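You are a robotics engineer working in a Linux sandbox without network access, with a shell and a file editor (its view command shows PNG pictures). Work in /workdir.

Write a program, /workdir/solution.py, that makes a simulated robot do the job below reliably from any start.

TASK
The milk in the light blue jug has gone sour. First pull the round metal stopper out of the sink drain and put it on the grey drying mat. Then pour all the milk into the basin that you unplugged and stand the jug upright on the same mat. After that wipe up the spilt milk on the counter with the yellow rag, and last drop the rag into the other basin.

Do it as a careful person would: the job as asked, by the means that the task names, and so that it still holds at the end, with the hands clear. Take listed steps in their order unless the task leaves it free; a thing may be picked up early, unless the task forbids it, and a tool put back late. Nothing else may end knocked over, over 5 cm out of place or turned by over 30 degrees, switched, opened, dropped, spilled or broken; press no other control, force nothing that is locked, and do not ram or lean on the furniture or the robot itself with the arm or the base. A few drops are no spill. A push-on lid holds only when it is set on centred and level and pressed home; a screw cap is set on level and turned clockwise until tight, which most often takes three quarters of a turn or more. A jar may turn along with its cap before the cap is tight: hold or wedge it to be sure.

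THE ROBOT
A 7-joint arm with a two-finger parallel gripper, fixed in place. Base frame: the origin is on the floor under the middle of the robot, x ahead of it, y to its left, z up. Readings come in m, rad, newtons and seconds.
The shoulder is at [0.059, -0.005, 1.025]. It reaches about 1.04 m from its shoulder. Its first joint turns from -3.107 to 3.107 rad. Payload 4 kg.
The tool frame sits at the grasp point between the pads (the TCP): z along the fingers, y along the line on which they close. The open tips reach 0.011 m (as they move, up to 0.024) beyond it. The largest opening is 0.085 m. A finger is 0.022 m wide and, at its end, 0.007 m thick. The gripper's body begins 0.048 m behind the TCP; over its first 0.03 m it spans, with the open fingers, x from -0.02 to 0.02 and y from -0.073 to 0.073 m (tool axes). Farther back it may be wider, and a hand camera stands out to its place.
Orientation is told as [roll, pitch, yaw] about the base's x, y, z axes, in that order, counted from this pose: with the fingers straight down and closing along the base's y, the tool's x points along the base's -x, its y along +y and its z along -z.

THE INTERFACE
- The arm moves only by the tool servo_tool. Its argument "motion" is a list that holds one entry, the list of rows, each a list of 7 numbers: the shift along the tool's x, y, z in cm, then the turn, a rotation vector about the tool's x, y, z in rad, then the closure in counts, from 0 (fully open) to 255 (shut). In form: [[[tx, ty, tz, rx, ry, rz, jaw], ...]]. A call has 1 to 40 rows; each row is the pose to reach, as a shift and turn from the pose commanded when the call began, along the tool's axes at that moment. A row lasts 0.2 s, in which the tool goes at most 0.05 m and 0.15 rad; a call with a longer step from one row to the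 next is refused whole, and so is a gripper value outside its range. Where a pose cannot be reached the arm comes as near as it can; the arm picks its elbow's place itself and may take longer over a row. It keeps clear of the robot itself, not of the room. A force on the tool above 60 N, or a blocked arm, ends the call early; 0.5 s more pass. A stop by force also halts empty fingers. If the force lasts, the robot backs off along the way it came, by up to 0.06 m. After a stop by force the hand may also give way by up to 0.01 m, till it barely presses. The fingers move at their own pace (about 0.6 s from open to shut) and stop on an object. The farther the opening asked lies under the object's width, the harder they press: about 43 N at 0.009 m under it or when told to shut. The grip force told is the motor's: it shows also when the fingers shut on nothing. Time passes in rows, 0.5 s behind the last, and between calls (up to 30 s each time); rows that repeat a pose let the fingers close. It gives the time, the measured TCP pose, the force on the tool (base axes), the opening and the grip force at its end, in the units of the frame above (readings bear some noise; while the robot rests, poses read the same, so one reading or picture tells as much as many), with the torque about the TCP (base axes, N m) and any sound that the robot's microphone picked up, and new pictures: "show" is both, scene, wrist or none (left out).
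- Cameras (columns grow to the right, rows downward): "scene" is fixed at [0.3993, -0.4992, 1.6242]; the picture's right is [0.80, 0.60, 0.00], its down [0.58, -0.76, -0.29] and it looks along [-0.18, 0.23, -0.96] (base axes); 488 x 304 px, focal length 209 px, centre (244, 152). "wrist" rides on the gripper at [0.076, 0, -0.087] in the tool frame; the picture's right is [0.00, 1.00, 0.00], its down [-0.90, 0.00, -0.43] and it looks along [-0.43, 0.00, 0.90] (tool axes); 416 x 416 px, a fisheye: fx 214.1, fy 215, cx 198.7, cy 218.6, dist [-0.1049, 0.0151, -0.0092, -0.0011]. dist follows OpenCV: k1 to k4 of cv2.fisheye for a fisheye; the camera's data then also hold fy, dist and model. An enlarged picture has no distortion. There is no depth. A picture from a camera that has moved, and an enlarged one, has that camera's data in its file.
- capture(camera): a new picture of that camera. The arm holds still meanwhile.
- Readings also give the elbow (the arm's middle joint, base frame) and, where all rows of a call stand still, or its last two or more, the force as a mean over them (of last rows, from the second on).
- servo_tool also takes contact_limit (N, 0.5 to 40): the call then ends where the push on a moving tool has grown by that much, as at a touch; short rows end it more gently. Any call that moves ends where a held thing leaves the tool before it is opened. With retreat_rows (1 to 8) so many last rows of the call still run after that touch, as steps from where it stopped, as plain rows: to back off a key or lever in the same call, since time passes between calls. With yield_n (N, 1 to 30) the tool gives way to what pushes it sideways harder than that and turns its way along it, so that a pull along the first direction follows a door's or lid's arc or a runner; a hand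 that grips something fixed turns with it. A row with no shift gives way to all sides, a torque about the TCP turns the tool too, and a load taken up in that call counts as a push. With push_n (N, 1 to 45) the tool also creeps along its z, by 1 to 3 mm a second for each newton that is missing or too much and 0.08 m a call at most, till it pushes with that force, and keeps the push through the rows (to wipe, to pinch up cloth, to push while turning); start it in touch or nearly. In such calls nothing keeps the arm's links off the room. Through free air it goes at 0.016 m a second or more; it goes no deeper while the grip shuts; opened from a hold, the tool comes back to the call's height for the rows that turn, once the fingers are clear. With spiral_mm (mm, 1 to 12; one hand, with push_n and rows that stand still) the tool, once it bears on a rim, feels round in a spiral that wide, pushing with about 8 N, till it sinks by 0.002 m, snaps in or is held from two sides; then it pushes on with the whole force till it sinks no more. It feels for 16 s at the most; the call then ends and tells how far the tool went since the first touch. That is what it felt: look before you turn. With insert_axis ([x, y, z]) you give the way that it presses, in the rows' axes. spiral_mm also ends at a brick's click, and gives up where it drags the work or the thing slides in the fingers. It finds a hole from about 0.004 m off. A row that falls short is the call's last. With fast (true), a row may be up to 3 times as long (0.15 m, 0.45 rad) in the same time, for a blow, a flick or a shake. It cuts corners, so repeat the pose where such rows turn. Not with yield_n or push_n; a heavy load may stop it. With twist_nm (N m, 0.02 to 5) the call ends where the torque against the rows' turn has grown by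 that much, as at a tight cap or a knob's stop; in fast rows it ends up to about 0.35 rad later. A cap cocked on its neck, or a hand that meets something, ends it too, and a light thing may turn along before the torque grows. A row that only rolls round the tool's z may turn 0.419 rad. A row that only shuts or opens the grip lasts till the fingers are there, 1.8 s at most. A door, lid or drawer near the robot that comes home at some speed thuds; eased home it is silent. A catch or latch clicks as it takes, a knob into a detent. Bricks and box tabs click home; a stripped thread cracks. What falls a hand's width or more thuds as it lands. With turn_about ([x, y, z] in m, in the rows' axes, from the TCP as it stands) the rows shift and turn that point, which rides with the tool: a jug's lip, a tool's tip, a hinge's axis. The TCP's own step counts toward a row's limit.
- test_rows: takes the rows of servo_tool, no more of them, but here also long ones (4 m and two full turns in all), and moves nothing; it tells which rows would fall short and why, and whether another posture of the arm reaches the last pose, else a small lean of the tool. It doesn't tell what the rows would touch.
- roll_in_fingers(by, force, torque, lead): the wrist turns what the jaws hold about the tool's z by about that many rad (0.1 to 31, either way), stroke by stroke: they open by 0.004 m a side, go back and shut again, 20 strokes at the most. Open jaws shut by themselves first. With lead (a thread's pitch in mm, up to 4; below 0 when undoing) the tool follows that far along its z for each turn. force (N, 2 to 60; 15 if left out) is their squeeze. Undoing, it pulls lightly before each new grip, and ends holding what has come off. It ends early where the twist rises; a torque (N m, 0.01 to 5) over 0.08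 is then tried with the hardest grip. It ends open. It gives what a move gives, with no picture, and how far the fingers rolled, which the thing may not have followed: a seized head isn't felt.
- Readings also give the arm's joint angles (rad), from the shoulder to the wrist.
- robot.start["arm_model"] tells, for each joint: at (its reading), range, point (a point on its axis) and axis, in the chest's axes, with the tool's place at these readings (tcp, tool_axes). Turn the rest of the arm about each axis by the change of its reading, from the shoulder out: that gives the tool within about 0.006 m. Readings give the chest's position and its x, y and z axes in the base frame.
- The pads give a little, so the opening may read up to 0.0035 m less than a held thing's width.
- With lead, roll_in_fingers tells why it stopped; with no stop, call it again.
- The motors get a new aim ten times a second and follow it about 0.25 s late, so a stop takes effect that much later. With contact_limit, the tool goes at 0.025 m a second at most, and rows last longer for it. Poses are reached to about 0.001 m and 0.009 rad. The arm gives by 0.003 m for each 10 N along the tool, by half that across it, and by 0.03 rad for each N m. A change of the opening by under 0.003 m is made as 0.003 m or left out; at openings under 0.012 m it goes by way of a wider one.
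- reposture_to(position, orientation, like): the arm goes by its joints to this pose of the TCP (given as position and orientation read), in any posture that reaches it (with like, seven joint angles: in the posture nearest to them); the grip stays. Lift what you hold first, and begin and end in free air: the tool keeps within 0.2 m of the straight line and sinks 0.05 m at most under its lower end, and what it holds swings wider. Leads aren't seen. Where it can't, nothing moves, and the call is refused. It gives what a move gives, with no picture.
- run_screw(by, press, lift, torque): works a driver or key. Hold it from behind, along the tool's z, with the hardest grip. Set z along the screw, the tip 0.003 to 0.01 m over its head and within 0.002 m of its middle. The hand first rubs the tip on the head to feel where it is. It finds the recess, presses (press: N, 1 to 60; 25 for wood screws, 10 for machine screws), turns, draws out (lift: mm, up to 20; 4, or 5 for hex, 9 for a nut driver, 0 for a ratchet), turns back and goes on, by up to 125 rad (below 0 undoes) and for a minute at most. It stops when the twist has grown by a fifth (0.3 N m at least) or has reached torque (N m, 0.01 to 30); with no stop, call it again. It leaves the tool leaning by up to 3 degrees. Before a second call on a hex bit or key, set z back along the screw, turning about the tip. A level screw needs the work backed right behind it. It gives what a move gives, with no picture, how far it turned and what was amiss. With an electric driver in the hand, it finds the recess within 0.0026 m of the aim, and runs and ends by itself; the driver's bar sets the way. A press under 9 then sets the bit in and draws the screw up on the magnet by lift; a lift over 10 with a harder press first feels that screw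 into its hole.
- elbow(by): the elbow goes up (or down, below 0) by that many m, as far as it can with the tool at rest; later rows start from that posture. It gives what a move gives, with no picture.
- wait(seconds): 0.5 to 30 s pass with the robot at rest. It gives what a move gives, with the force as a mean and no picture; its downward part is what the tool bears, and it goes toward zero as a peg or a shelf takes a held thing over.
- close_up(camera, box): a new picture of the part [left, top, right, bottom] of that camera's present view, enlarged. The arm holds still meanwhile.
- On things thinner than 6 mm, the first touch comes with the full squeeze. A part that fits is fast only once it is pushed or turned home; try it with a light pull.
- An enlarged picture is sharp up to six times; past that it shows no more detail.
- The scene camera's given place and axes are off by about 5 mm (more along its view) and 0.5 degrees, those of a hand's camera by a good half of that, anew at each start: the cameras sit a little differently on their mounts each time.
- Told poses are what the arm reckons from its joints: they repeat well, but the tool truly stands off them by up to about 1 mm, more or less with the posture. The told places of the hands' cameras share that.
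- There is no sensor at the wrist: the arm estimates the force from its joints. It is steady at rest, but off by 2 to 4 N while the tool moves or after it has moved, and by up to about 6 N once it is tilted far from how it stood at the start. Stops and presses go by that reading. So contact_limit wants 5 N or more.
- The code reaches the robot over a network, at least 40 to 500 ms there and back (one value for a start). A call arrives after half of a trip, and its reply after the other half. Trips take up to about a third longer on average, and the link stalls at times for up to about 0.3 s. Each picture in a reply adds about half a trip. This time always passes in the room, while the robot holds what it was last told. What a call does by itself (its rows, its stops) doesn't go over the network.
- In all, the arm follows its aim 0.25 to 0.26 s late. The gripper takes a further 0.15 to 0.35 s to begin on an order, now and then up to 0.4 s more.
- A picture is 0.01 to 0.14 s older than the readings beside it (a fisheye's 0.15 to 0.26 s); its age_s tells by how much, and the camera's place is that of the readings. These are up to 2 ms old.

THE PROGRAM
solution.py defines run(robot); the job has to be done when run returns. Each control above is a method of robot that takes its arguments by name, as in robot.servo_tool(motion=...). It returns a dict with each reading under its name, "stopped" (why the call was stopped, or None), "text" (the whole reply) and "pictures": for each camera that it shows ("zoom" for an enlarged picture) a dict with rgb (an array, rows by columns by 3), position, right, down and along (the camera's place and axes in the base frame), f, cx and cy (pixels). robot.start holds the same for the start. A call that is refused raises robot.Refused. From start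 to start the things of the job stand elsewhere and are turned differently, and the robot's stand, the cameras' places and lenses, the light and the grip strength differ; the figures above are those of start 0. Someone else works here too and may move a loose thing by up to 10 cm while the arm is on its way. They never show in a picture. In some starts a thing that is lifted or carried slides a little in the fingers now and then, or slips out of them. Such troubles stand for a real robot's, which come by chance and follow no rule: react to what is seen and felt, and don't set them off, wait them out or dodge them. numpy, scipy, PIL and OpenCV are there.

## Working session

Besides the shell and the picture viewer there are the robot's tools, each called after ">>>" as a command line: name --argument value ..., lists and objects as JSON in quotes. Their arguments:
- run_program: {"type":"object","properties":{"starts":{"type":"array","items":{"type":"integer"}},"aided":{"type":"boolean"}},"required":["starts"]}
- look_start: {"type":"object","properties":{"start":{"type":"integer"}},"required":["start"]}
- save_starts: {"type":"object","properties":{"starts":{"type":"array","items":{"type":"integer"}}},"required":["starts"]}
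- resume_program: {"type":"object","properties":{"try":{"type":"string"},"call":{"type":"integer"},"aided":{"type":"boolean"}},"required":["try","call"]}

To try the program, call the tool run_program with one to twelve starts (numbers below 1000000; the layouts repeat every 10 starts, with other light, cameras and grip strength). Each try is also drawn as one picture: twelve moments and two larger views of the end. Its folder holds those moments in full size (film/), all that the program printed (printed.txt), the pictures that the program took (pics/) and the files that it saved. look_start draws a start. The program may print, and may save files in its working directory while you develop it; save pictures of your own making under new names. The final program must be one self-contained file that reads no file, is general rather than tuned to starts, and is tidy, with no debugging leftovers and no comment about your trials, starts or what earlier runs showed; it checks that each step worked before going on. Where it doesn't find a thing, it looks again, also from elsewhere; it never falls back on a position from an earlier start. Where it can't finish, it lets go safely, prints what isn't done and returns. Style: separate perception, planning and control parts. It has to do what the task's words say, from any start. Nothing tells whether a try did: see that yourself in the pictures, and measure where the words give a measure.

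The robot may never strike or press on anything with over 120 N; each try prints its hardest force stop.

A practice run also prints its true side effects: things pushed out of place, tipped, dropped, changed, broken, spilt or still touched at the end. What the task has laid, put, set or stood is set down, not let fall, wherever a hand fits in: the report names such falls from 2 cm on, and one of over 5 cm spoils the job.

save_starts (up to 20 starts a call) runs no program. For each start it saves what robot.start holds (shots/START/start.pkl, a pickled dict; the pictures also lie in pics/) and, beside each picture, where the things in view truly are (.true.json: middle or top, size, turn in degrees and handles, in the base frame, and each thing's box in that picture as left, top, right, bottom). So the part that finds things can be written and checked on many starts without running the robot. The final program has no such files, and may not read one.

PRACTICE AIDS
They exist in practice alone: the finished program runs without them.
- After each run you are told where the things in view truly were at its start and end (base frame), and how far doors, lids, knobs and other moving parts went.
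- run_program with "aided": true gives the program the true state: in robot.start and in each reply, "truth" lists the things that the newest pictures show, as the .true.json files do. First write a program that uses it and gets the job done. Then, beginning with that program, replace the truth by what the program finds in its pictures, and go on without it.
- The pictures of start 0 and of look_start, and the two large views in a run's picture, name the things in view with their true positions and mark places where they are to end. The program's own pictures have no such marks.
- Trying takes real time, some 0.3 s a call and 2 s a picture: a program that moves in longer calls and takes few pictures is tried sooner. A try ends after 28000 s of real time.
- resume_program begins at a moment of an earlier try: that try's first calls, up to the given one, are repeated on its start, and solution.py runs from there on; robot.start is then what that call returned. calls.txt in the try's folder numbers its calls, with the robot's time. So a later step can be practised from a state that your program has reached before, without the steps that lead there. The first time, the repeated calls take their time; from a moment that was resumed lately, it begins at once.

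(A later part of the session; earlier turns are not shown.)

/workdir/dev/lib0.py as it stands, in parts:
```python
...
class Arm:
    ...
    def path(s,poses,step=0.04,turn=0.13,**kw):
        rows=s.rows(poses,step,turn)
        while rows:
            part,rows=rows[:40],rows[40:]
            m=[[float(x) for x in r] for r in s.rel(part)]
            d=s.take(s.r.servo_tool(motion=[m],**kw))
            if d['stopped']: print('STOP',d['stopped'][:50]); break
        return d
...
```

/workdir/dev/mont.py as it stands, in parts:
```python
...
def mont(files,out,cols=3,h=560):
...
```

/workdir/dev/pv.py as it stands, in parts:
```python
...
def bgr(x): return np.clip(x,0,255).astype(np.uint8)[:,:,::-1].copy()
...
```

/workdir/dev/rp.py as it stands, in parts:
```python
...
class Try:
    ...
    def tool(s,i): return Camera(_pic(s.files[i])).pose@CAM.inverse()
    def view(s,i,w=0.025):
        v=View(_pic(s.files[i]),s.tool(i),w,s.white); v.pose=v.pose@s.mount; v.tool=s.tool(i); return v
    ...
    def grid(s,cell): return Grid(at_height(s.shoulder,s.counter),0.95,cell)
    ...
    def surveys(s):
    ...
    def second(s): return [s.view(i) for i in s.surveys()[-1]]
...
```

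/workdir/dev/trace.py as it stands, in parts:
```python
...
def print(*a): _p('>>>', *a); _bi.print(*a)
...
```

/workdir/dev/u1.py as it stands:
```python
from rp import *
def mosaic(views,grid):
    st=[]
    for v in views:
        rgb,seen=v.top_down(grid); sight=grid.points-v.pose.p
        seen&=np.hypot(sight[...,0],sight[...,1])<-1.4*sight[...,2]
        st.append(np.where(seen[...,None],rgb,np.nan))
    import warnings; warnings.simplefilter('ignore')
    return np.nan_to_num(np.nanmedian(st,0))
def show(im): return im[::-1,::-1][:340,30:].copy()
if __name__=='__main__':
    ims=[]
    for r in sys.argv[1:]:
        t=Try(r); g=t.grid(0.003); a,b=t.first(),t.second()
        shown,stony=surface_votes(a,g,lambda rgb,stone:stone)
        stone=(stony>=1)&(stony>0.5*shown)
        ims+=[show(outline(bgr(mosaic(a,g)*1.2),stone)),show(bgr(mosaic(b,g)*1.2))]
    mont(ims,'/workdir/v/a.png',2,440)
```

>>> run_program --starts '[104730,215841,326952,437063,548174,659285,760396,871407,982518,93629]'

```text
start 104730: the program ran to its end; ended at 402 s after 207 calls; force stops 0; side effects: none; picture: runs/044_start104730/film.png
truly, at the start (base frame, m): sink stopper middle [0.38, -0.493, 0.742], turned -45.0 degrees; drying mat middle [0.763, -0.093, 0.917], turned -46.0 degrees; milk jug middle [0.502, 0.153, 0.975], turned 9.0 degrees; washing-up sink middle [0.38, -0.493, 0.811], turned -45.0 degrees; yellow rag middle [0.175, -0.566, 0.915], its own corners [[0.098, -0.528, 0.884], [0.207, -0.639, 0.881], [0.253, -0.602, 0.896], [0.144, -0.49, 0.894]], 47% lying open; disposer sink middle [0.1, -0.772, 0.824], turned -45.0 degrees
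truly, at the end (base frame, m): sink stopper middle [0.535, -0.09, 0.935], turned -13.0 degrees; drying mat middle [0.763, -0.093, 0.917], turned -46.0 degrees; milk jug middle [0.628, -0.198, 0.979], turned -143.0 degrees; washing-up sink middle [0.38, -0.493, 0.811], turned -45.0 degrees; yellow rag middle [0.096, -0.653, 0.76], its own corners [[0.073, -0.716, 0.748], [0.157, -0.638, 0.75], [0.085, -0.593, 0.748], [0.066, -0.646, 0.747]], 41% lying open; disposer sink middle [0.1, -0.772, 0.824], turned -45.0 degrees; loofah scrubber middle [0.259, -0.646, 0.938]
truly, parts that move: faucet lever turns from 0 (shut) to 28 (open) degrees: -0 at the start, -0 to -0 on the way, -0 at the end; faucet spout turns from -45 (shut) to 45 (open) degrees: 33 at the start, 33 to 33 on the way, 33 at the end; range front right burner dial turns from 0 (shut) to 240 (open) degrees: 0 at the start, 0 to 0 on the way, 0 at the end; range back right burner dial turns from 0 (shut) to 240 (open) degrees: 0 at the start, 0 to 0 on the way, 0 at the end; faucet mixer turns from -40 (shut) to 40 (open) degrees: 30 at the start, 30 to 30 on the way, 30 at the end; disposer plate turns from 0 (shut) to 360 (open) degrees: 0 at the start, 0 to 0 on the way, 0 at the end; narrow drawer slides from 0 (shut) to 420 (open) mm: 0 at the start, 0 to 0 on the way, 0 at the end
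All steps are done.

start 215841: the program ran to its end; ended at 366 s after 192 calls; force stops 0; side effects: none; picture: runs/044_start215841/film.png
truly, at the start (base frame, m): sink stopper middle [0.617, 0.12, 0.742], turned 0.0 degrees; drying mat middle [0.646, 0.615, 0.917], turned -1.0 degrees; milk jug middle [0.239, 0.554, 0.975], turned 0.0 degrees; washing-up sink middle [0.617, 0.12, 0.811], turned 0.0 degrees; yellow rag middle [0.524, -0.076, 0.915], its own corners [[0.443, -0.104, 0.884], [0.598, -0.106, 0.881], [0.604, -0.047, 0.896], [0.448, -0.044, 0.894]], 47% lying open; disposer sink middle [0.617, -0.275, 0.824], turned 0.0 degrees
truly, at the end (base frame, m): sink stopper middle [0.482, 0.457, 0.935], turned 9.0 degrees; drying mat middle [0.646, 0.615, 0.917], turned -1.0 degrees; milk jug middle [0.633, 0.438, 0.979], turned -107.0 degrees; washing-up sink middle [0.617, 0.12, 0.811], turned 0.0 degrees; yellow rag middle [0.533, -0.192, 0.762], its own corners [[0.56, -0.231, 0.748], [0.572, -0.138, 0.748], [0.488, -0.158, 0.748], [0.485, -0.209, 0.749]], 43% lying open; disposer sink middle [0.617, -0.275, 0.824], turned 0.0 degrees; loofah scrubber middle [0.64, -0.074, 0.938]; faucet lever middle [0.833, -0.075, 1.063], turned to -0.0 degrees (shut 0.0, open 28.0); faucet spout middle [0.824, -0.085, 1.008], turned to 33.0 degrees (shut -45.0, open 45.0)
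truly, parts that move: faucet lever turns from 0 (shut) to 28 (open) degrees: -0 at the start, -0 to -0 on the way, -0 at the end; faucet spout turns from -45 (shut) to 45 (open) degrees: 33 at the start, 33 to 33 on the way, 33 at the end; faucet mixer turns from -40 (shut) to 40 (open) degrees: 30 at the start, 30 to 30 on the way, 30 at the end; first sink cabinet door turns from 0 (shut) to 90 (open) degrees: 0 at the start, 0 to 0 on the way, 0 at the end; disposer plate turns from 0 (shut) to 360 (open) degrees: 0 at the start, 0 to 0 on the way, 0 at the end; narrow drawer slides from 0 (shut) to 420 (open) mm: 0 at the start, 0 to 0 on the way, 0 at the end; hand soap pump slides from 0 (shut) to 13 (open) mm: -0 at the start, -0 to -0 on the way, -0 at the end
All steps are done.

start 326952: the program ran to its end; ended at 374 s after 194 calls; force stops 0; side effects: none; picture: runs/044_start326952/film.png
truly, at the start (base frame, m): sink stopper middle [0.451, -0.493, 0.742], turned -45.0 degrees; drying mat middle [0.867, -0.059, 0.917], turned -46.0 degrees; milk jug middle [0.549, 0.107, 0.975], turned -52.0 degrees; washing-up sink middle [0.451, -0.493, 0.811], turned -45.0 degrees; yellow rag middle [0.246, -0.566, 0.915], its own corners [[0.169, -0.528, 0.884], [0.278, -0.639, 0.881], [0.324, -0.602, 0.896], [0.215, -0.49, 0.894]], 47% lying open; disposer sink middle [0.171, -0.772, 0.824], turned -45.0 degrees; loofah scrubber middle [0.33, -0.646, 0.938]
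truly, at the end (base frame, m): sink stopper middle [0.639, -0.051, 0.935], turned -19.0 degrees; drying mat middle [0.867, -0.059, 0.917], turned -46.0 degrees; milk jug middle [0.743, -0.163, 0.979], turned -132.0 degrees; washing-up sink middle [0.451, -0.493, 0.811], turned -45.0 degrees; yellow rag middle [0.178, -0.658, 0.756], its own corners [[0.164, -0.705, 0.748], [0.255, -0.67, 0.748], [0.188, -0.581, 0.747], [0.135, -0.646, 0.747]], 53% lying open; disposer sink middle [0.171, -0.772, 0.824], turned -45.0 degrees; loofah scrubber middle [0.33, -0.646, 0.938]
truly, parts that move: range front right burner dial turns from 0 (shut) to 240 (open) degrees: 0 at the start, 0 to 0 on the way, 0 at the end; range back right burner dial turns from 0 (shut) to 240 (open) degrees: 0 at the start, 0 to 0 on the way, 0 at the end; faucet spout turns from -45 (shut) to 45 (open) degrees: 33 at the start, 33 to 33 on the way, 33 at the end; faucet lever turns from 0 (shut) to 28 (open) degrees: -0 at the start, -0 to -0 on the way, -0 at the end; disposer plate turns from 0 (shut) to 360 (open) degrees: 0 at the start, 0 to 0 on the way, 0 at the end; narrow drawer slides from 0 (shut) to 420 (open) mm: 0 at the start, 0 to 0 on the way, 0 at the end; faucet mixer turns from -40 (shut) to 40 (open) degrees: 30 at the start, 30 to 30 on the way, 30 at the end
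All steps are done.

start 437063: the program ran to its end; ended at 372 s after 192 calls; force stops 0; side effects: none; picture: runs/044_start437063/film.png
truly, at the start (base frame, m): sink stopper middle [0.717, 0.02, 0.742], turned 0.0 degrees; drying mat middle [0.705, 0.581, 0.917], turned -1.0 degrees; milk jug middle [0.312, 0.562, 0.975], turned 1.0 degrees; washing-up sink middle [0.717, 0.02, 0.811], turned 0.0 degrees; yellow rag middle [0.624, -0.176, 0.915], its own corners [[0.543, -0.204, 0.884], [0.698, -0.206, 0.881], [0.704, -0.147, 0.896], [0.548, -0.144, 0.894]], 47% lying open; disposer sink middle [0.717, -0.375, 0.824], turned 0.0 degrees
truly, at the end (base frame, m): sink stopper middle [0.538, 0.421, 0.935], turned 18.0 degrees; drying mat middle [0.705, 0.581, 0.917], turned -1.0 degrees; milk jug middle [0.691, 0.411, 0.979], turned -89.0 degrees; washing-up sink middle [0.717, 0.02, 0.811], turned 0.0 degrees; yellow rag middle [0.63, -0.303, 0.758], its own corners [[0.663, -0.354, 0.748], [0.68, -0.254, 0.748], [0.615, -0.269, 0.748], [0.596, -0.335, 0.75]], 45% lying open; disposer sink middle [0.717, -0.375, 0.824], turned 0.0 degrees; loofah scrubber middle [0.74, -0.174, 0.938]
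truly, parts that move: faucet spout turns from -45 (shut) to 45 (open) degrees: 33 at the start, 33 to 33 on the way, 33 at the end; faucet lever turns from 0 (shut) to 28 (open) degrees: -0 at the start, -0 to -0 on the way, -0 at the end; faucet mixer turns from -40 (shut) to 40 (open) degrees: 30 at the start, 30 to 30 on the way, 30 at the end; first sink cabinet door turns from 0 (shut) to 90 (open) degrees: 0 at the start, 0 to 0 on the way, 0 at the end; narrow drawer slides from 0 (shut) to 420 (open) mm: 0 at the start, 0 to 0 on the way, 0 at the end; disposer plate turns from 0 (shut) to 360 (open) degrees: 0 at the start, 0 to 0 on the way, 0 at the end; hand soap pump slides from 0 (shut) to 13 (open) mm: -0 at the start, -0 to -0 on the way, -0 at the end
All steps are done.

start 548174: the program ran to its end; ended at 427 s after 194 calls; force stops 0; side effects: none; picture: runs/044_start548174/film.png
truly, at the start (base frame, m): sink stopper middle [0.45, -0.422, 0.742], turned -45.0 degrees; drying mat middle [0.858, -0.129, 0.917], turned -46.0 degrees; milk jug middle [0.52, 0.197, 0.975], turned 170.0 degrees; washing-up sink middle [0.45, -0.422, 0.811], turned -45.0 degrees; yellow rag middle [0.246, -0.495, 0.915], its own corners [[0.169, -0.457, 0.884], [0.278, -0.569, 0.881], [0.323, -0.531, 0.896], [0.215, -0.419, 0.894]], 47% lying open; disposer sink middle [0.171, -0.701, 0.824], turned -45.0 degrees
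truly, at the end (base frame, m): sink stopper middle [0.63, -0.124, 0.935], turned -22.0 degrees; drying mat middle [0.858, -0.129, 0.917], turned -46.0 degrees; milk jug middle [0.726, -0.235, 0.979], turned -154.0 degrees; washing-up sink middle [0.45, -0.422, 0.811], turned -45.0 degrees; yellow rag middle [0.167, -0.587, 0.758], its own corners [[0.142, -0.626, 0.749], [0.244, -0.577, 0.748], [0.158, -0.535, 0.748], [0.133, -0.565, 0.748]], 48% lying open; disposer sink middle [0.171, -0.701, 0.824], turned -45.0 degrees; loofah scrubber middle [0.33, -0.576, 0.938]
truly, parts that move: faucet lever turns from 0 (shut) to 28 (open) degrees: -0 at the start, -0 to -0 on the way, -0 at the end; faucet spout turns from -45 (shut) to 45 (open) degrees: 33 at the start, 33 to 33 on the way, 33 at the end; faucet mixer turns from -40 (shut) to 40 (open) degrees: 30 at the start, 30 to 30 on the way, 30 at the end; disposer plate turns from 0 (shut) to 360 (open) degrees: 0 at the start, 0 to 0 on the way, 0 at the end; narrow drawer slides from 0 (shut) to 420 (open) mm: 0 at the start, 0 to 0 on the way, 0 at the end
All steps are done.

start 659285: the program ran to its end; ended at 364 s after 191 calls; force stops 0; side effects: none; picture: runs/044_start659285/film.png
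truly, at the start (base frame, m): sink stopper middle [0.617, 0.22, 0.742], turned 0.0 degrees; drying mat middle [0.699, 0.715, 0.917], turned -1.0 degrees; milk jug middle [0.224, 0.686, 0.975], turned -141.0 degrees; washing-up sink middle [0.617, 0.22, 0.811], turned 0.0 degrees; yellow rag middle [0.524, 0.024, 0.915], its own corners [[0.443, -0.004, 0.884], [0.598, -0.006, 0.881], [0.604, 0.053, 0.896], [0.448, 0.056, 0.894]], 47% lying open; disposer sink middle [0.617, -0.175, 0.824], turned 0.0 degrees; loofah scrubber middle [0.64, 0.026, 0.938]
truly, at the end (base frame, m): sink stopper middle [0.542, 0.555, 0.935], turned -3.0 degrees; drying mat middle [0.699, 0.715, 0.917], turned -1.0 degrees; milk jug middle [0.688, 0.547, 0.979], turned -92.0 degrees; washing-up sink middle [0.617, 0.22, 0.811], turned 0.0 degrees; yellow rag middle [0.527, -0.089, 0.758], its own corners [[0.476, -0.077, 0.748], [0.49, -0.133, 0.749], [0.57, -0.15, 0.749], [0.59, -0.065, 0.748]], 45% lying open; disposer sink middle [0.617, -0.175, 0.824], turned 0.0 degrees; loofah scrubber middle [0.64, 0.026, 0.938]; faucet lever middle [0.833, 0.025, 1.063], turned to -0.0 degrees (shut 0.0, open 28.0); faucet spout middle [0.824, 0.015, 1.008], turned to 33.0 degrees (shut -45.0, open 45.0)
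truly, parts that move: faucet lever turns from 0 (shut) to 28 (open) degrees: -0 at the start, -0 to -0 on the way, -0 at the end; faucet spout turns from -45 (shut) to 45 (open) degrees: 33 at the start, 33 to 33 on the way, 33 at the end; hand soap pump slides from 0 (shut) to 13 (open) mm: -0 at the start, -0 to -0 on the way, -0 at the end; faucet mixer turns from -40 (shut) to 40 (open) degrees: 30 at the start, 30 to 30 on the way, 30 at the end; first sink cabinet door turns from 0 (shut) to 90 (open) degrees: 0 at the start, 0 to 0 on the way, 0 at the end; narrow drawer slides from 0 (shut) to 420 (open) mm: 0 at the start, 0 to 0 on the way, 0 at the end; disposer plate turns from 0 (shut) to 360 (open) degrees: 0 at the start, 0 to 0 on the way, 0 at the end
Setback: stopped in row 16: the held thing left the tool; the commanded pose is now the measured one
All steps are done.

start 760396: the program ran to its end; ended at 453 s after 226 calls; force stops 0; side effects: none; picture: runs/044_start760396/film.png
truly, at the start (base frame, m): sink stopper middle [0.38, -0.422, 0.742], turned -45.0 degrees; drying mat middle [0.762, -0.104, 0.917], turned -46.0 degrees; milk jug middle [0.405, 0.192, 0.975], turned 47.0 degrees; washing-up sink middle [0.38, -0.422, 0.811], turned -45.0 degrees; yellow rag middle [0.176, -0.495, 0.915], its own corners [[0.098, -0.457, 0.884], [0.207, -0.569, 0.881], [0.253, -0.531, 0.896], [0.145, -0.419, 0.894]], 47% lying open; disposer sink middle [0.101, -0.701, 0.824], turned -45.0 degrees
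truly, at the end (base frame, m): sink stopper middle [0.536, -0.094, 0.935], turned 78.0 degrees; drying mat middle [0.762, -0.104, 0.917], turned -46.0 degrees; milk jug middle [0.622, -0.211, 0.979], turned -157.0 degrees; washing-up sink middle [0.38, -0.422, 0.811], turned -45.0 degrees; yellow rag middle [0.102, -0.592, 0.761], its own corners [[0.086, -0.628, 0.747], [0.164, -0.571, 0.749], [0.072, -0.54, 0.749], [0.062, -0.574, 0.749]], 43% lying open; disposer sink middle [0.101, -0.701, 0.824], turned -45.0 degrees; loofah scrubber middle [0.259, -0.576, 0.938]; faucet lever middle [0.395, -0.712, 1.063], turned to -0.0 degrees (shut 0.0, open 28.0)
truly, parts that move: range front right burner dial turns from 0 (shut) to 240 (open) degrees: 0 at the start, 0 to 0 on the way, 0 at the end; faucet lever turns from 0 (shut) to 28 (open) degrees: -0 at the start, -0 to -0 on the way, -0 at the end; faucet spout turns from -45 (shut) to 45 (open) degrees: 33 at the start, 33 to 33 on the way, 33 at the end; faucet mixer turns from -40 (shut) to 40 (open) degrees: 30 at the start, 30 to 30 on the way, 30 at the end; disposer plate turns from 0 (shut) to 360 (open) degrees: 0 at the start, 0 to 0 on the way, 0 at the end; narrow drawer slides from 0 (shut) to 420 (open) mm: 0 at the start, 0 to 0 on the way, 0 at the end
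Setback: stopped in row 6: the held thing left the tool; the commanded pose is now the measured one
All steps are done.

start 871407: the program ran to its end; ended at 411 s after 194 calls; force stops 0; side effects: none; picture: runs/044_start871407/film.png
truly, at the start (base frame, m): sink stopper middle [0.617, -0.08, 0.742], turned 0.0 degrees; drying mat middle [0.605, 0.498, 0.917], turned -1.0 degrees; milk jug middle [0.225, 0.475, 0.975], turned -71.0 degrees; washing-up sink middle [0.617, -0.08, 0.811], turned 0.0 degrees; yellow rag middle [0.524, -0.276, 0.915], its own corners [[0.443, -0.304, 0.884], [0.598, -0.306, 0.881], [0.604, -0.247, 0.896], [0.448, -0.244, 0.894]], 47% lying open; disposer sink middle [0.617, -0.475, 0.824], turned 0.0 degrees; bamboo dish rack middle [0.618, 0.57, 1.046], turned -1.0 degrees
truly, at the end (base frame, m): sink stopper middle [0.439, 0.337, 0.935], turned 27.0 degrees; drying mat middle [0.605, 0.498, 0.917], turned -1.0 degrees; milk jug middle [0.582, 0.325, 0.979], turned -99.0 degrees; washing-up sink middle [0.617, -0.08, 0.811], turned 0.0 degrees; yellow rag middle [0.523, -0.396, 0.755], its own corners [[0.598, -0.414, 0.748], [0.553, -0.347, 0.75], [0.5, -0.348, 0.748], [0.469, -0.395, 0.748]], 50% lying open; disposer sink middle [0.617, -0.475, 0.824], turned 0.0 degrees; loofah scrubber middle [0.64, -0.274, 0.938]
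truly, parts that move: faucet lever turns from 0 (shut) to 28 (open) degrees: -0 at the start, -0 to -0 on the way, -0 at the end; faucet spout turns from -45 (shut) to 45 (open) degrees: 33 at the start, 33 to 33 on the way, 33 at the end; faucet mixer turns from -40 (shut) to 40 (open) degrees: 30 at the start, 30 to 30 on the way, 30 at the end; disposer plate turns from 0 (shut) to 360 (open) degrees: 0 at the start, 0 to 0 on the way, 0 at the end; narrow drawer slides from 0 (shut) to 420 (open) mm: 0 at the start, 0 to 0 on the way, 0 at the end; hand soap pump slides from 0 (shut) to 13 (open) mm: -0 at the start, -0 to -0 on the way, -0 at the end
All steps are done.

start 982518: the program ran to its end; ended at 395 s after 205 calls; force stops 0; side effects: none; picture: runs/044_start982518/film.png
truly, at the start (base frame, m): sink stopper middle [0.617, 0.12, 0.742], turned 0.0 degrees; drying mat middle [0.605, 0.663, 0.917], turned -1.0 degrees; milk jug middle [0.276, 0.624, 0.975], turned 112.0 degrees; washing-up sink middle [0.617, 0.12, 0.811], turned 0.0 degrees; yellow rag middle [0.524, -0.076, 0.915], its own corners [[0.443, -0.104, 0.884], [0.598, -0.106, 0.881], [0.604, -0.047, 0.896], [0.448, -0.044, 0.894]], 47% lying open; disposer sink middle [0.617, -0.275, 0.824], turned 0.0 degrees
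truly, at the end (base frame, m): sink stopper middle [0.446, 0.501, 0.935], turned 6.0 degrees; drying mat middle [0.605, 0.663, 0.917], turned -1.0 degrees; milk jug middle [0.588, 0.493, 0.979], turned -87.0 degrees; washing-up sink middle [0.617, 0.12, 0.811], turned 0.0 degrees; yellow rag middle [0.528, -0.192, 0.758], its own corners [[0.565, -0.253, 0.748], [0.566, -0.13, 0.748], [0.496, -0.161, 0.747], [0.493, -0.223, 0.75]], 45% lying open; disposer sink middle [0.617, -0.275, 0.824], turned 0.0 degrees; loofah scrubber middle [0.64, -0.074, 0.938]; faucet lever middle [0.833, -0.075, 1.063], turned to -0.0 degrees (shut 0.0, open 28.0); faucet spout middle [0.824, -0.085, 1.008], turned to 33.0 degrees (shut -45.0, open 45.0)
truly, parts that move: faucet lever turns from 0 (shut) to 28 (open) degrees: -0 at the start, -0 to -0 on the way, -0 at the end; faucet spout turns from -45 (shut) to 45 (open) degrees: 33 at the start, 33 to 33 on the way, 33 at the end; faucet mixer turns from -40 (shut) to 40 (open) degrees: 30 at the start, 30 to 30 on the way, 30 at the end; disposer plate turns from 0 (shut) to 360 (open) degrees: 0 at the start, 0 to 0 on the way, 0 at the end; narrow drawer slides from 0 (shut) to 420 (open) mm: 0 at the start, 0 to 0 on the way, 0 at the end; range front right burner dial turns from 0 (shut) to 240 (open) degrees: 0 at the start, 0 to 0 on the way, 0 at the end; hand soap pump slides from 0 (shut) to 13 (open) mm: -0 at the start, -0 to -0 on the way, -0 at the end
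All steps are done.

start 93629: the program ran to its end; ended at 432 s after 209 calls; force stops 0; side effects: none; picture: runs/044_start93629/film.png
truly, at the start (base frame, m): sink stopper middle [0.567, -0.13, 0.742], turned 0.0 degrees; drying mat middle [0.555, 0.436, 0.917], turned -1.0 degrees; milk jug middle [0.215, 0.422, 0.975], turned 90.0 degrees; washing-up sink middle [0.567, -0.13, 0.811], turned 0.0 degrees; yellow rag middle [0.474, -0.326, 0.915], its own corners [[0.393, -0.354, 0.884], [0.548, -0.356, 0.881], [0.554, -0.297, 0.896], [0.398, -0.294, 0.894]], 47% lying open; disposer sink middle [0.567, -0.525, 0.824], turned 0.0 degrees; loofah scrubber middle [0.59, -0.324, 0.938]
truly, at the end (base frame, m): sink stopper middle [0.46, 0.273, 0.935], turned 36.0 degrees; drying mat middle [0.555, 0.436, 0.917], turned -1.0 degrees; milk jug middle [0.61, 0.264, 0.979], turned -106.0 degrees; washing-up sink middle [0.567, -0.13, 0.811], turned 0.0 degrees; yellow rag middle [0.484, -0.444, 0.758], its own corners [[0.516, -0.472, 0.748], [0.518, -0.397, 0.75], [0.424, -0.416, 0.75], [0.444, -0.477, 0.748]], 43% lying open; disposer sink middle [0.567, -0.525, 0.824], turned 0.0 degrees; loofah scrubber middle [0.59, -0.324, 0.938]; faucet lever middle [0.783, -0.325, 1.063], turned to -0.0 degrees (shut 0.0, open 28.0)
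truly, parts that move: faucet lever turns from 0 (shut) to 28 (open) degrees: -0 at the start, -0 to -0 on the way, -0 at the end; faucet spout turns from -45 (shut) to 45 (open) degrees: 33 at the start, 33 to 33 on the way, 33 at the end; faucet mixer turns from -40 (shut) to 40 (open) degrees: 30 at the start, 30 to 30 on the way, 30 at the end; range front right burner dial turns from 0 (shut) to 240 (open) degrees: 0 at the start, 0 to 0 on the way, 0 at the end; first sink cabinet door turns from 0 (shut) to 90 (open) degrees: 0 at the start, 0 to 0 on the way, 0 at the end; narrow drawer slides from 0 (shut) to 420 (open) mm: 0 at the start, 0 to 0 on the way, 0 at the end; disposer plate turns from 0 (shut) to 360 (open) degrees: 0 at the start, 0 to 0 on the way, 0 at the end; hand soap pump slides from 0 (shut) to 13 (open) mm: -0 at the start, -0 to -0 on the way, -0 at the end
All steps are done.
```

```bash
cd /workdir/dev; cat > chk.py <<'EOF'
from rp import *
from u1 import mosaic,show
def row(r):
    t=Try(r); sv=t.surveys()[-1]; H=300
    ims=[bgr(t.view(sv[0]-1).rgb*1.2),bgr(mosaic(t.second(),t.grid(0.004))*1.3)[::-1,::-1][20:270,30:380],bgr(t.view(len(t.files)-4).rgb*1.3)]
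    ims.append(cv2.imread(sorted(glob.glob('/workdir/runs/%s/film/*.png'%r))[-1]))
    ims=[cv2.resize(np.ascontiguousarray(i),None,fx=H/i.shape[0],fy=H/i.shape[0],interpolation=cv2.INTER_AREA)[:H] for i in ims]
    im=np.hstack(ims); cv2.putText(im,r[9:],(4,16),0,0.6,(0,255,255),2); return im
if __name__=='__main__':
    runs=[os.path.basename(r) for r in sorted(glob.glob('/workdir/runs/%s_*'%sys.argv[1]),key=lambda r:r[-1])]
    h=int(sys.argv[2]); runs=runs[5*h:5*h+5]
    cv2.imwrite('/workdir/v/c%d.png'%h,np.vstack([row(r) for r in runs]))
EOF
(python chk.py 044 0 & python chk.py 044 1; wait)
```

```text
(no output)
```

View /workdir/v/c0.png

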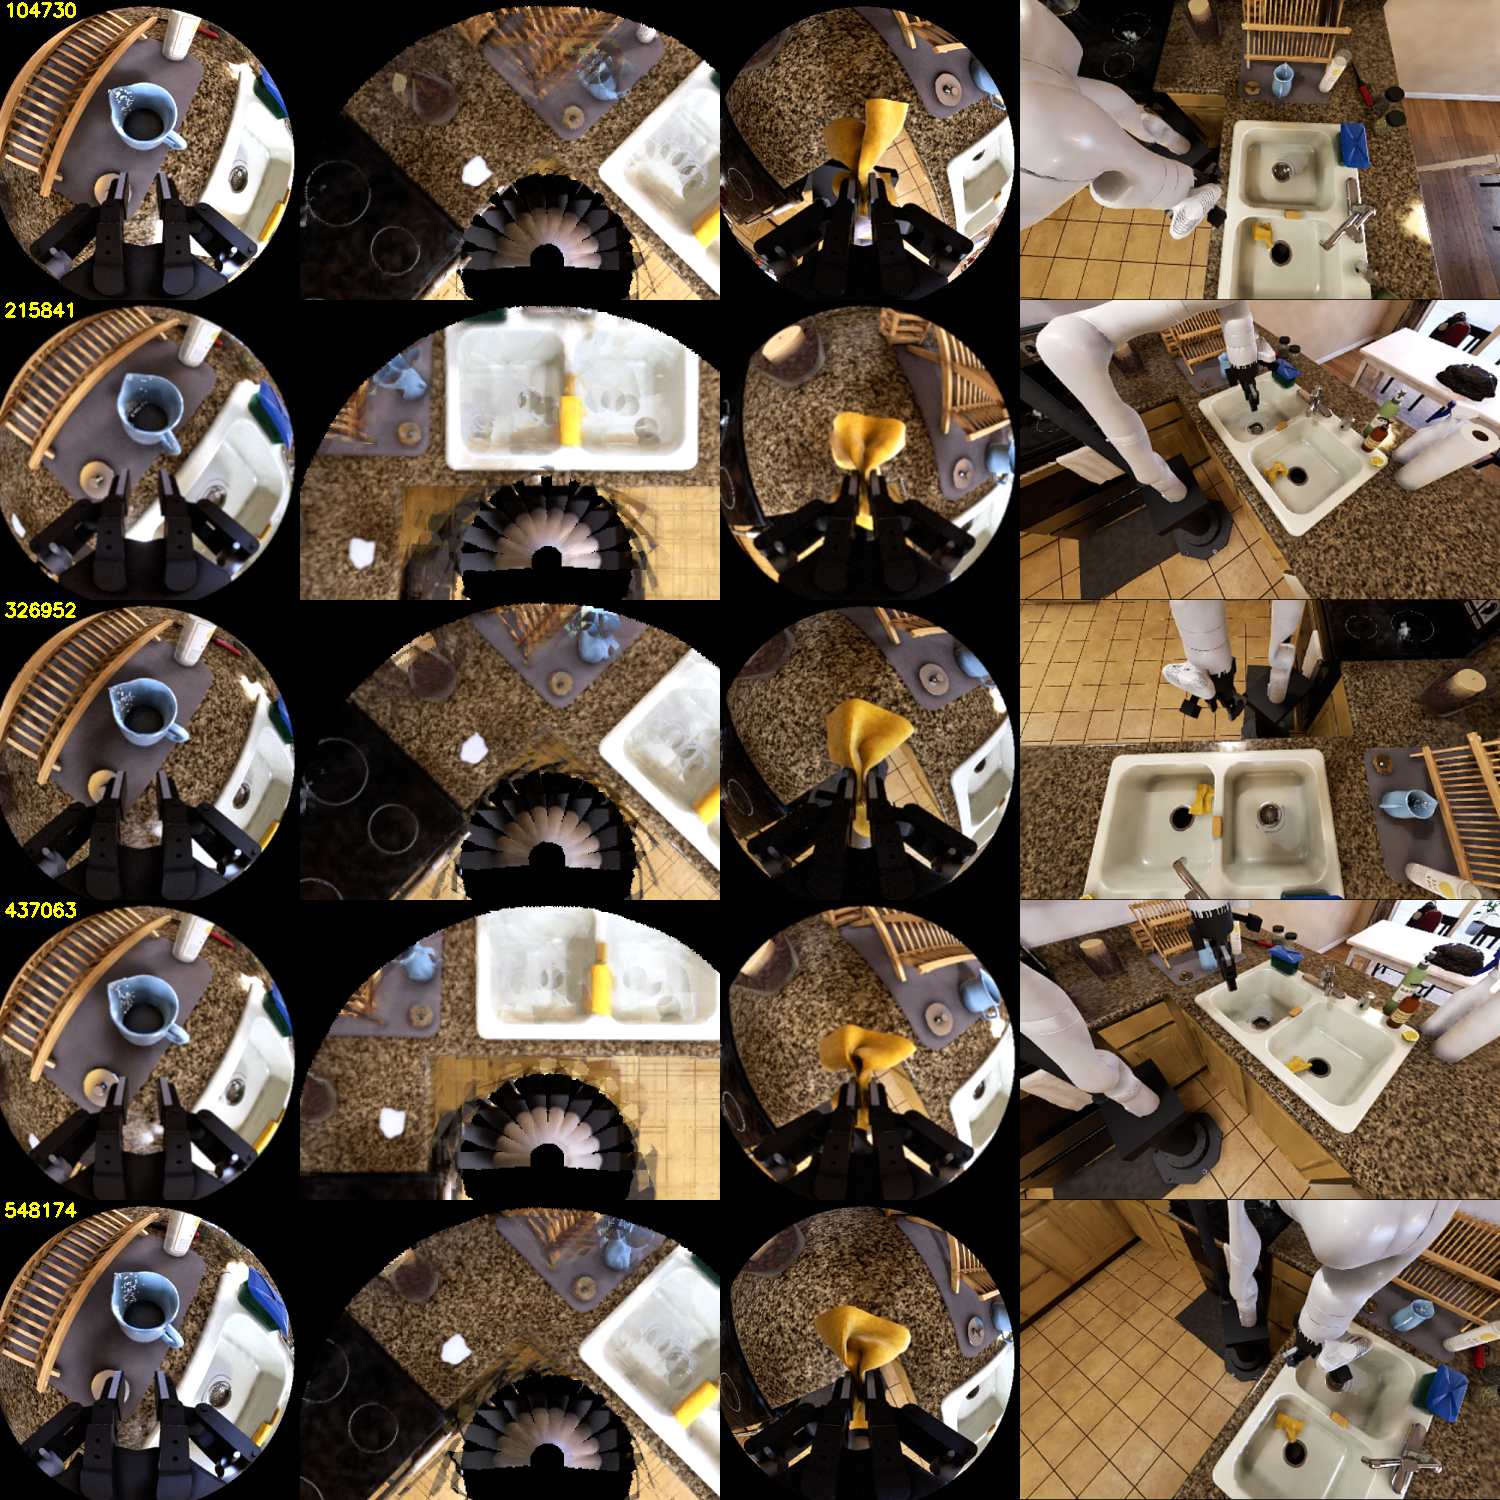

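View /workdir/v/c1.png

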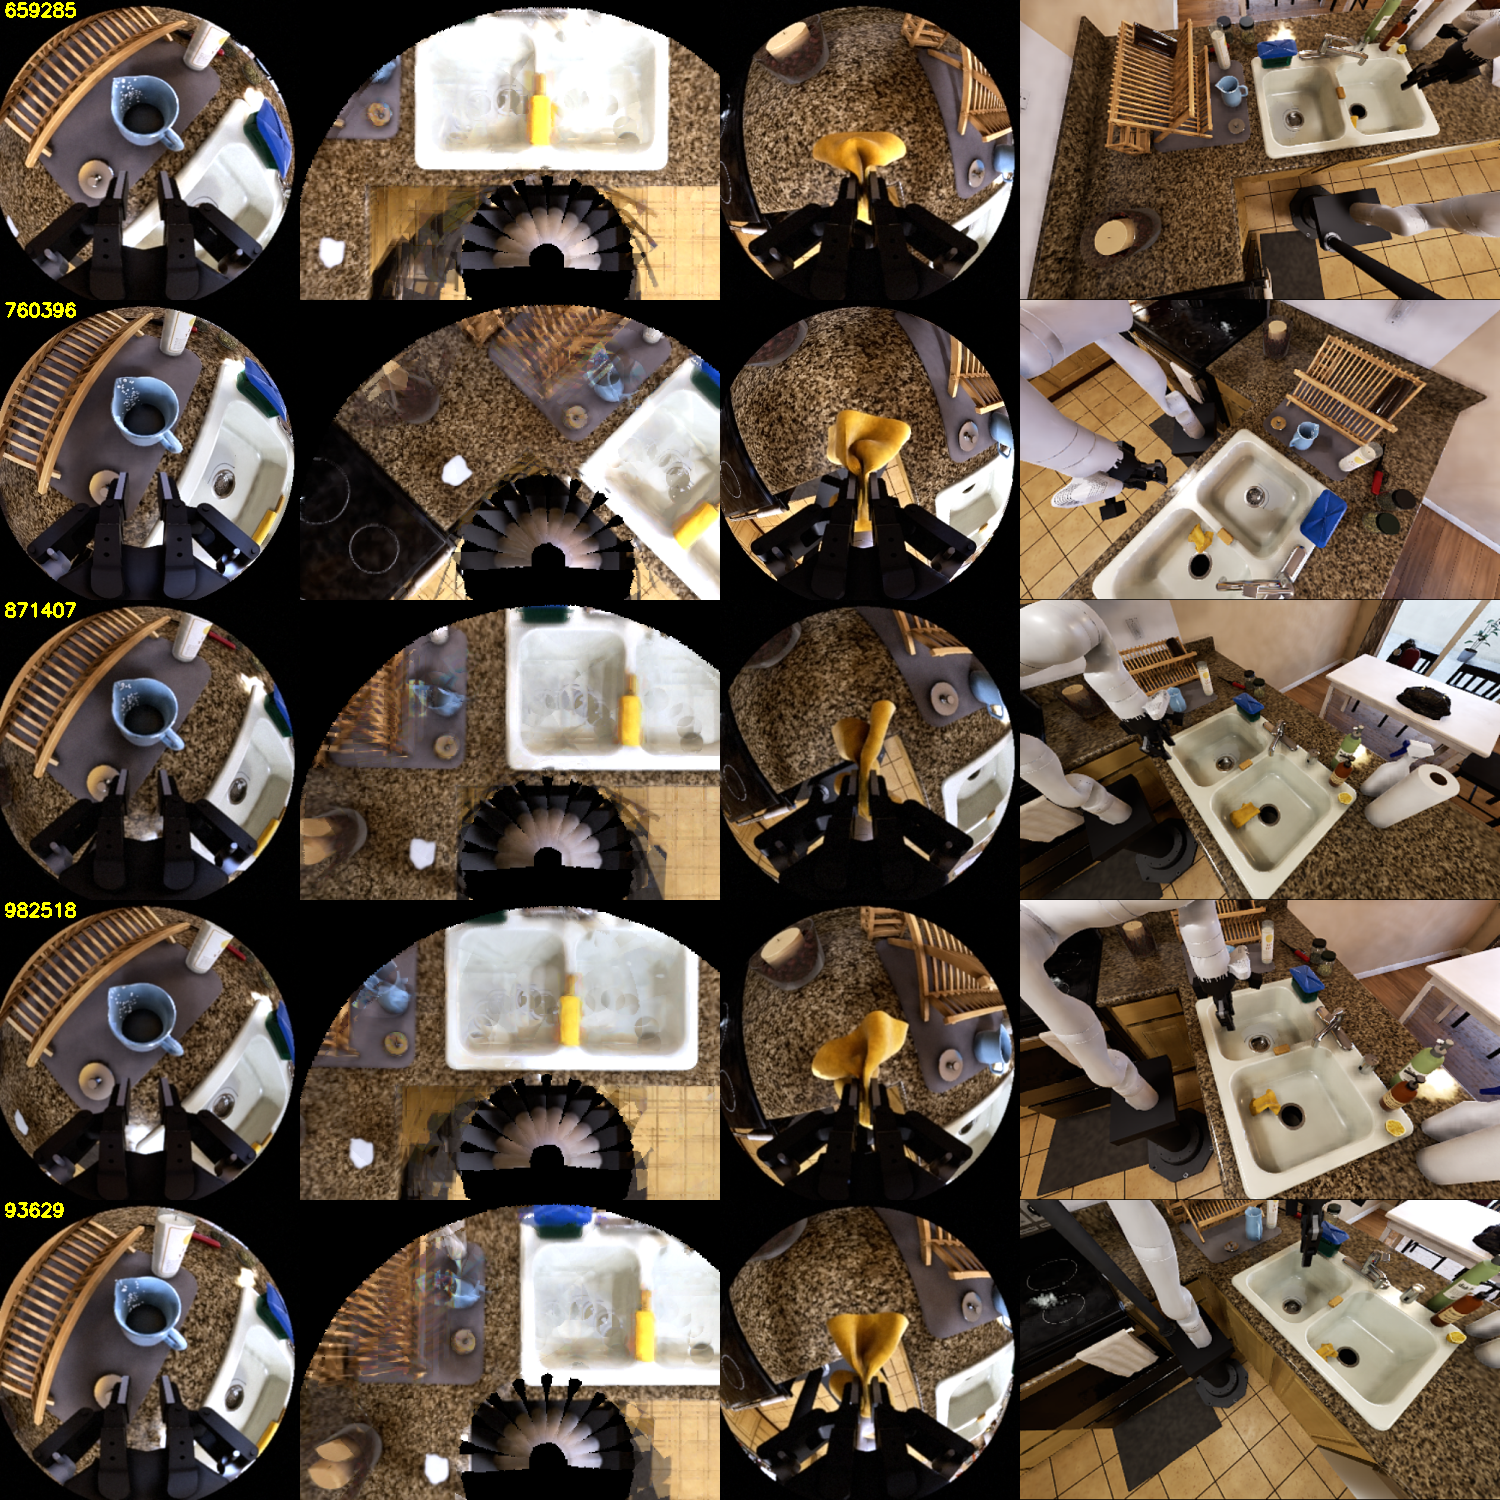

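```bash
cd /workdir; cat runs/024_start66/printed.txt; grep -l 'left the tool' runs/*/printed.txt | while read f; do echo $f $(grep -h 'left the tool' $f | cut -c1-50); done; cd dev; python - <<'EOF'
from rp import *
t=Try('044_start760396'); print([(n,t.tool(i).p.round(2).tolist()) for i,n in enumerate(t.nums)][9:17])
ims=[bgr(t.view(i).rgb*1.2) for i in range(10,15)]
u=Try('044_start659285'); print([(n,u.tool(i).p.round(2).tolist()) for i,n in enumerate(u.nums)][-7:])
ims+=[bgr(u.view(len(u.files)+i).rgb*1.2) for i in (-3,-2,-1)]
mont(ims,'/workdir/v/a.png',4,380)
EOF
tail -22 ../runs/044_start659285/calls.txt | tr '\n' ';'; sed -n 34,56p ../runs/044_start760396/calls.txt | tr '\n' ';'
```

```text
Setback: stopped in row 6: the held thing left the tool; the commanded pose is now the measured one
All steps are done.
runs/005_start7/printed.txt STOP stopped in row 5: the held thing left the too
runs/015_start21/printed.txt Setback: stopped in row 7: the held thing left the Setback: stopped in row 7: the held thing left the
runs/017_start30/printed.txt Setback: stopped in row 18: the held thing left th
runs/017_start37/printed.txt Setback: stopped in row 18: the held thing left th
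runs/019_start43/printed.txt Setback: stopped in row 19: the held thing left th
runs/020_start47/printed.txt Setback: injected: the held thing left the tool
runs/020_start48/printed.txt Setback: injected: the held thing left the tool
runs/021_start40/printed.txt Setback: injected: the held thing left the tool Setback: injected: the held thing left the tool
runs/021_start42/printed.txt Setback: injected: the held thing left the tool
runs/021_start43/printed.txt Setback: injected: the held thing left the tool
runs/021_start45/printed.txt Setback: injected: the held thing left the tool Setback: injected: the held thing left the tool
runs/021_start49/printed.txt Setback: injected: the held thing left the tool
runs/022_start43/printed.txt Setback: injected: the held thing left the tool
runs/022_start45/printed.txt Setback: injected: the held thing left the tool Setback: injected: the held thing left the tool
runs/022_start46/printed.txt Setback: stopped in row 8: the held thing left the Setback: injected: the held thing left the tool
runs/024_start66/printed.txt Setback: stopped in row 6: the held thing left the
runs/044_start659285/printed.txt Setback: stopped in row 16: the held thing left th
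runs/044_start760396/printed.txt Setback: stopped in row 6: the held thing left the
[(49, [0.33, -0.36, 0.98]), (53, [0.38, -0.42, 0.85]), (65, [0.33, -0.36, 0.98]), (69, [0.41, -0.23, 1.12]), (74, [0.37, -0.42, 0.85]), (90, [0.47, -0.08, 1.12]), (95, [0.37, 0.16, 1.14]), (98, [0.39, 0.22, 1.08])]
[(188, [0.25, 0.65, 1.14]), (196, [0.25, 0.65, 1.13]), (203, [0.25, 0.65, 1.13]), (210, [0.25, 0.65, 1.13]), (213, [0.25, 0.65, 1.06]), (222, [0.45, -0.14, 0.99]), (225, [0.47, -0.02, 0.99])]
170 319.7 s capture;171 323.1 s servo_tool;172 325.2 s servo_tool;173 332.8 s servo_tool;174 335.7 s servo_tool;175 336.8 s wait;176 336.9 s capture;177 338.5 s servo_tool;178 339.6 s wait;179 339.7 s capture;180 346.2 s servo_tool;181 347.2 s servo_tool;182 350.9 s servo_tool;183 352.3 s servo_tool;184 355.6 s servo_tool;185 357.6 s servo_tool;186 358.7 s wait;187 358.8 s capture;188 360.7 s servo_tool;189 361.7 s wait;190 361.8 s capture;191 364.4 s servo_tool;34 68.1 s servo_tool;35 79.8 s servo_tool;36 81.9 s servo_tool;37 83.0 s wait;38 83.2 s capture;39 86.1 s servo_tool;40 87.2 s wait;41 87.4 s capture;42 88.5 s servo_tool;43 91.0 s servo_tool;44 91.8 s servo_tool;45 93.6 s servo_tool;46 95.2 s servo_tool;47 96.7 s servo_tool;48 100.7 s servo_tool;49 103.0 s servo_tool;50 104.1 s wait;51 104.3 s capture;52 107.4 s servo_tool;53 108.5 s wait;54 108.7 s capture;55 111.8 s servo_tool;56 114.7 s servo_tool;
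```

View /workdir/v/a.png

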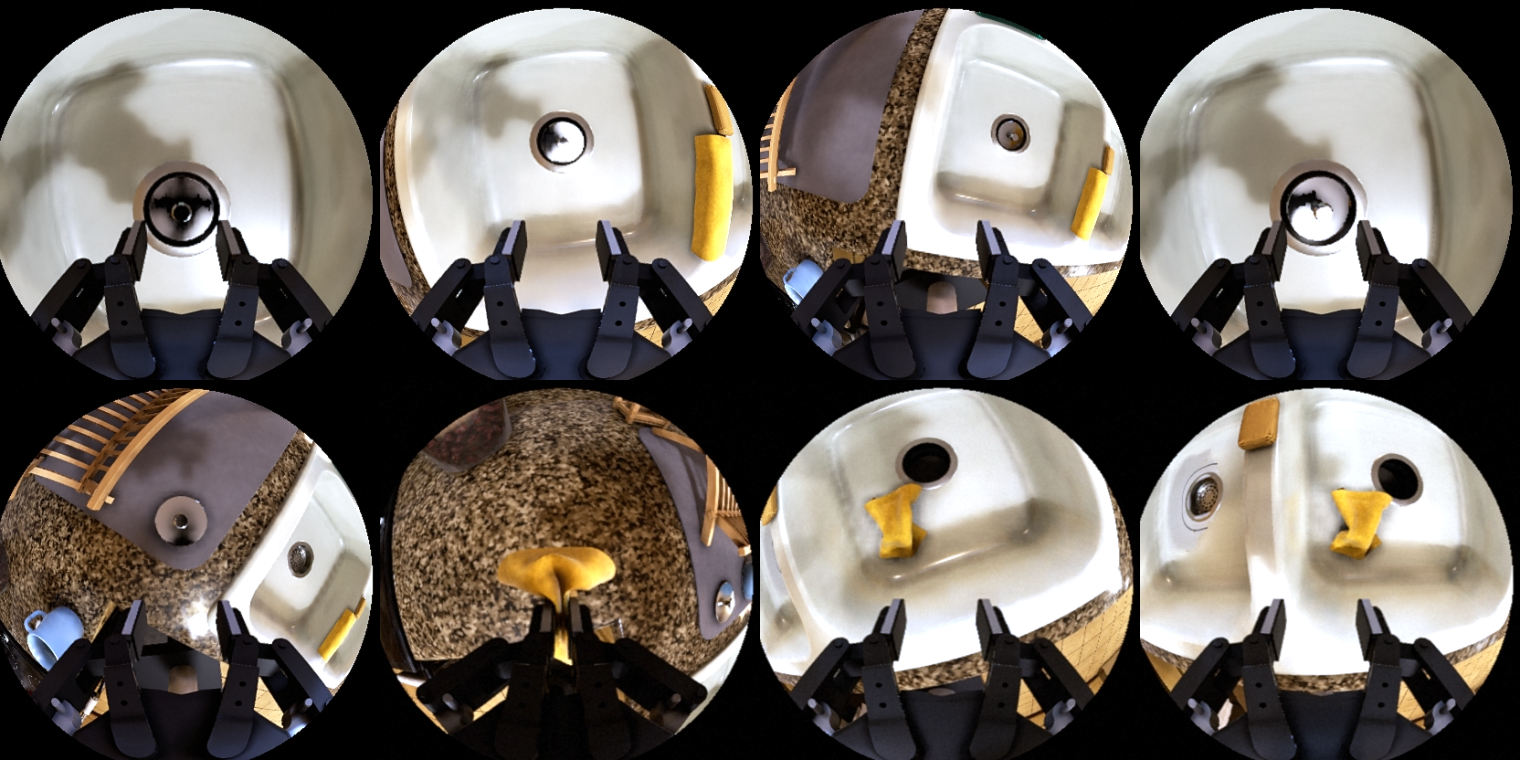

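```bash
cd /workdir && wc -l solution.py && md5sum solution.py && cp solution.py dev/solution_v044.py && python dev/lint.py; ls; ls -d tries/* 2>/dev/null | tail -15; grep -n "open(\|pickle\|truth\|np.load\|imread\|imwrite" solution.py
```

```text
1564 solution.py
e97c746f400a2e747325fbb5123a3e2c  solution.py
long [] trailing []
once ['run']
undefined set()
files []
dev
log.txt
pics
runs
shots
solution.py
src
start0
v
```

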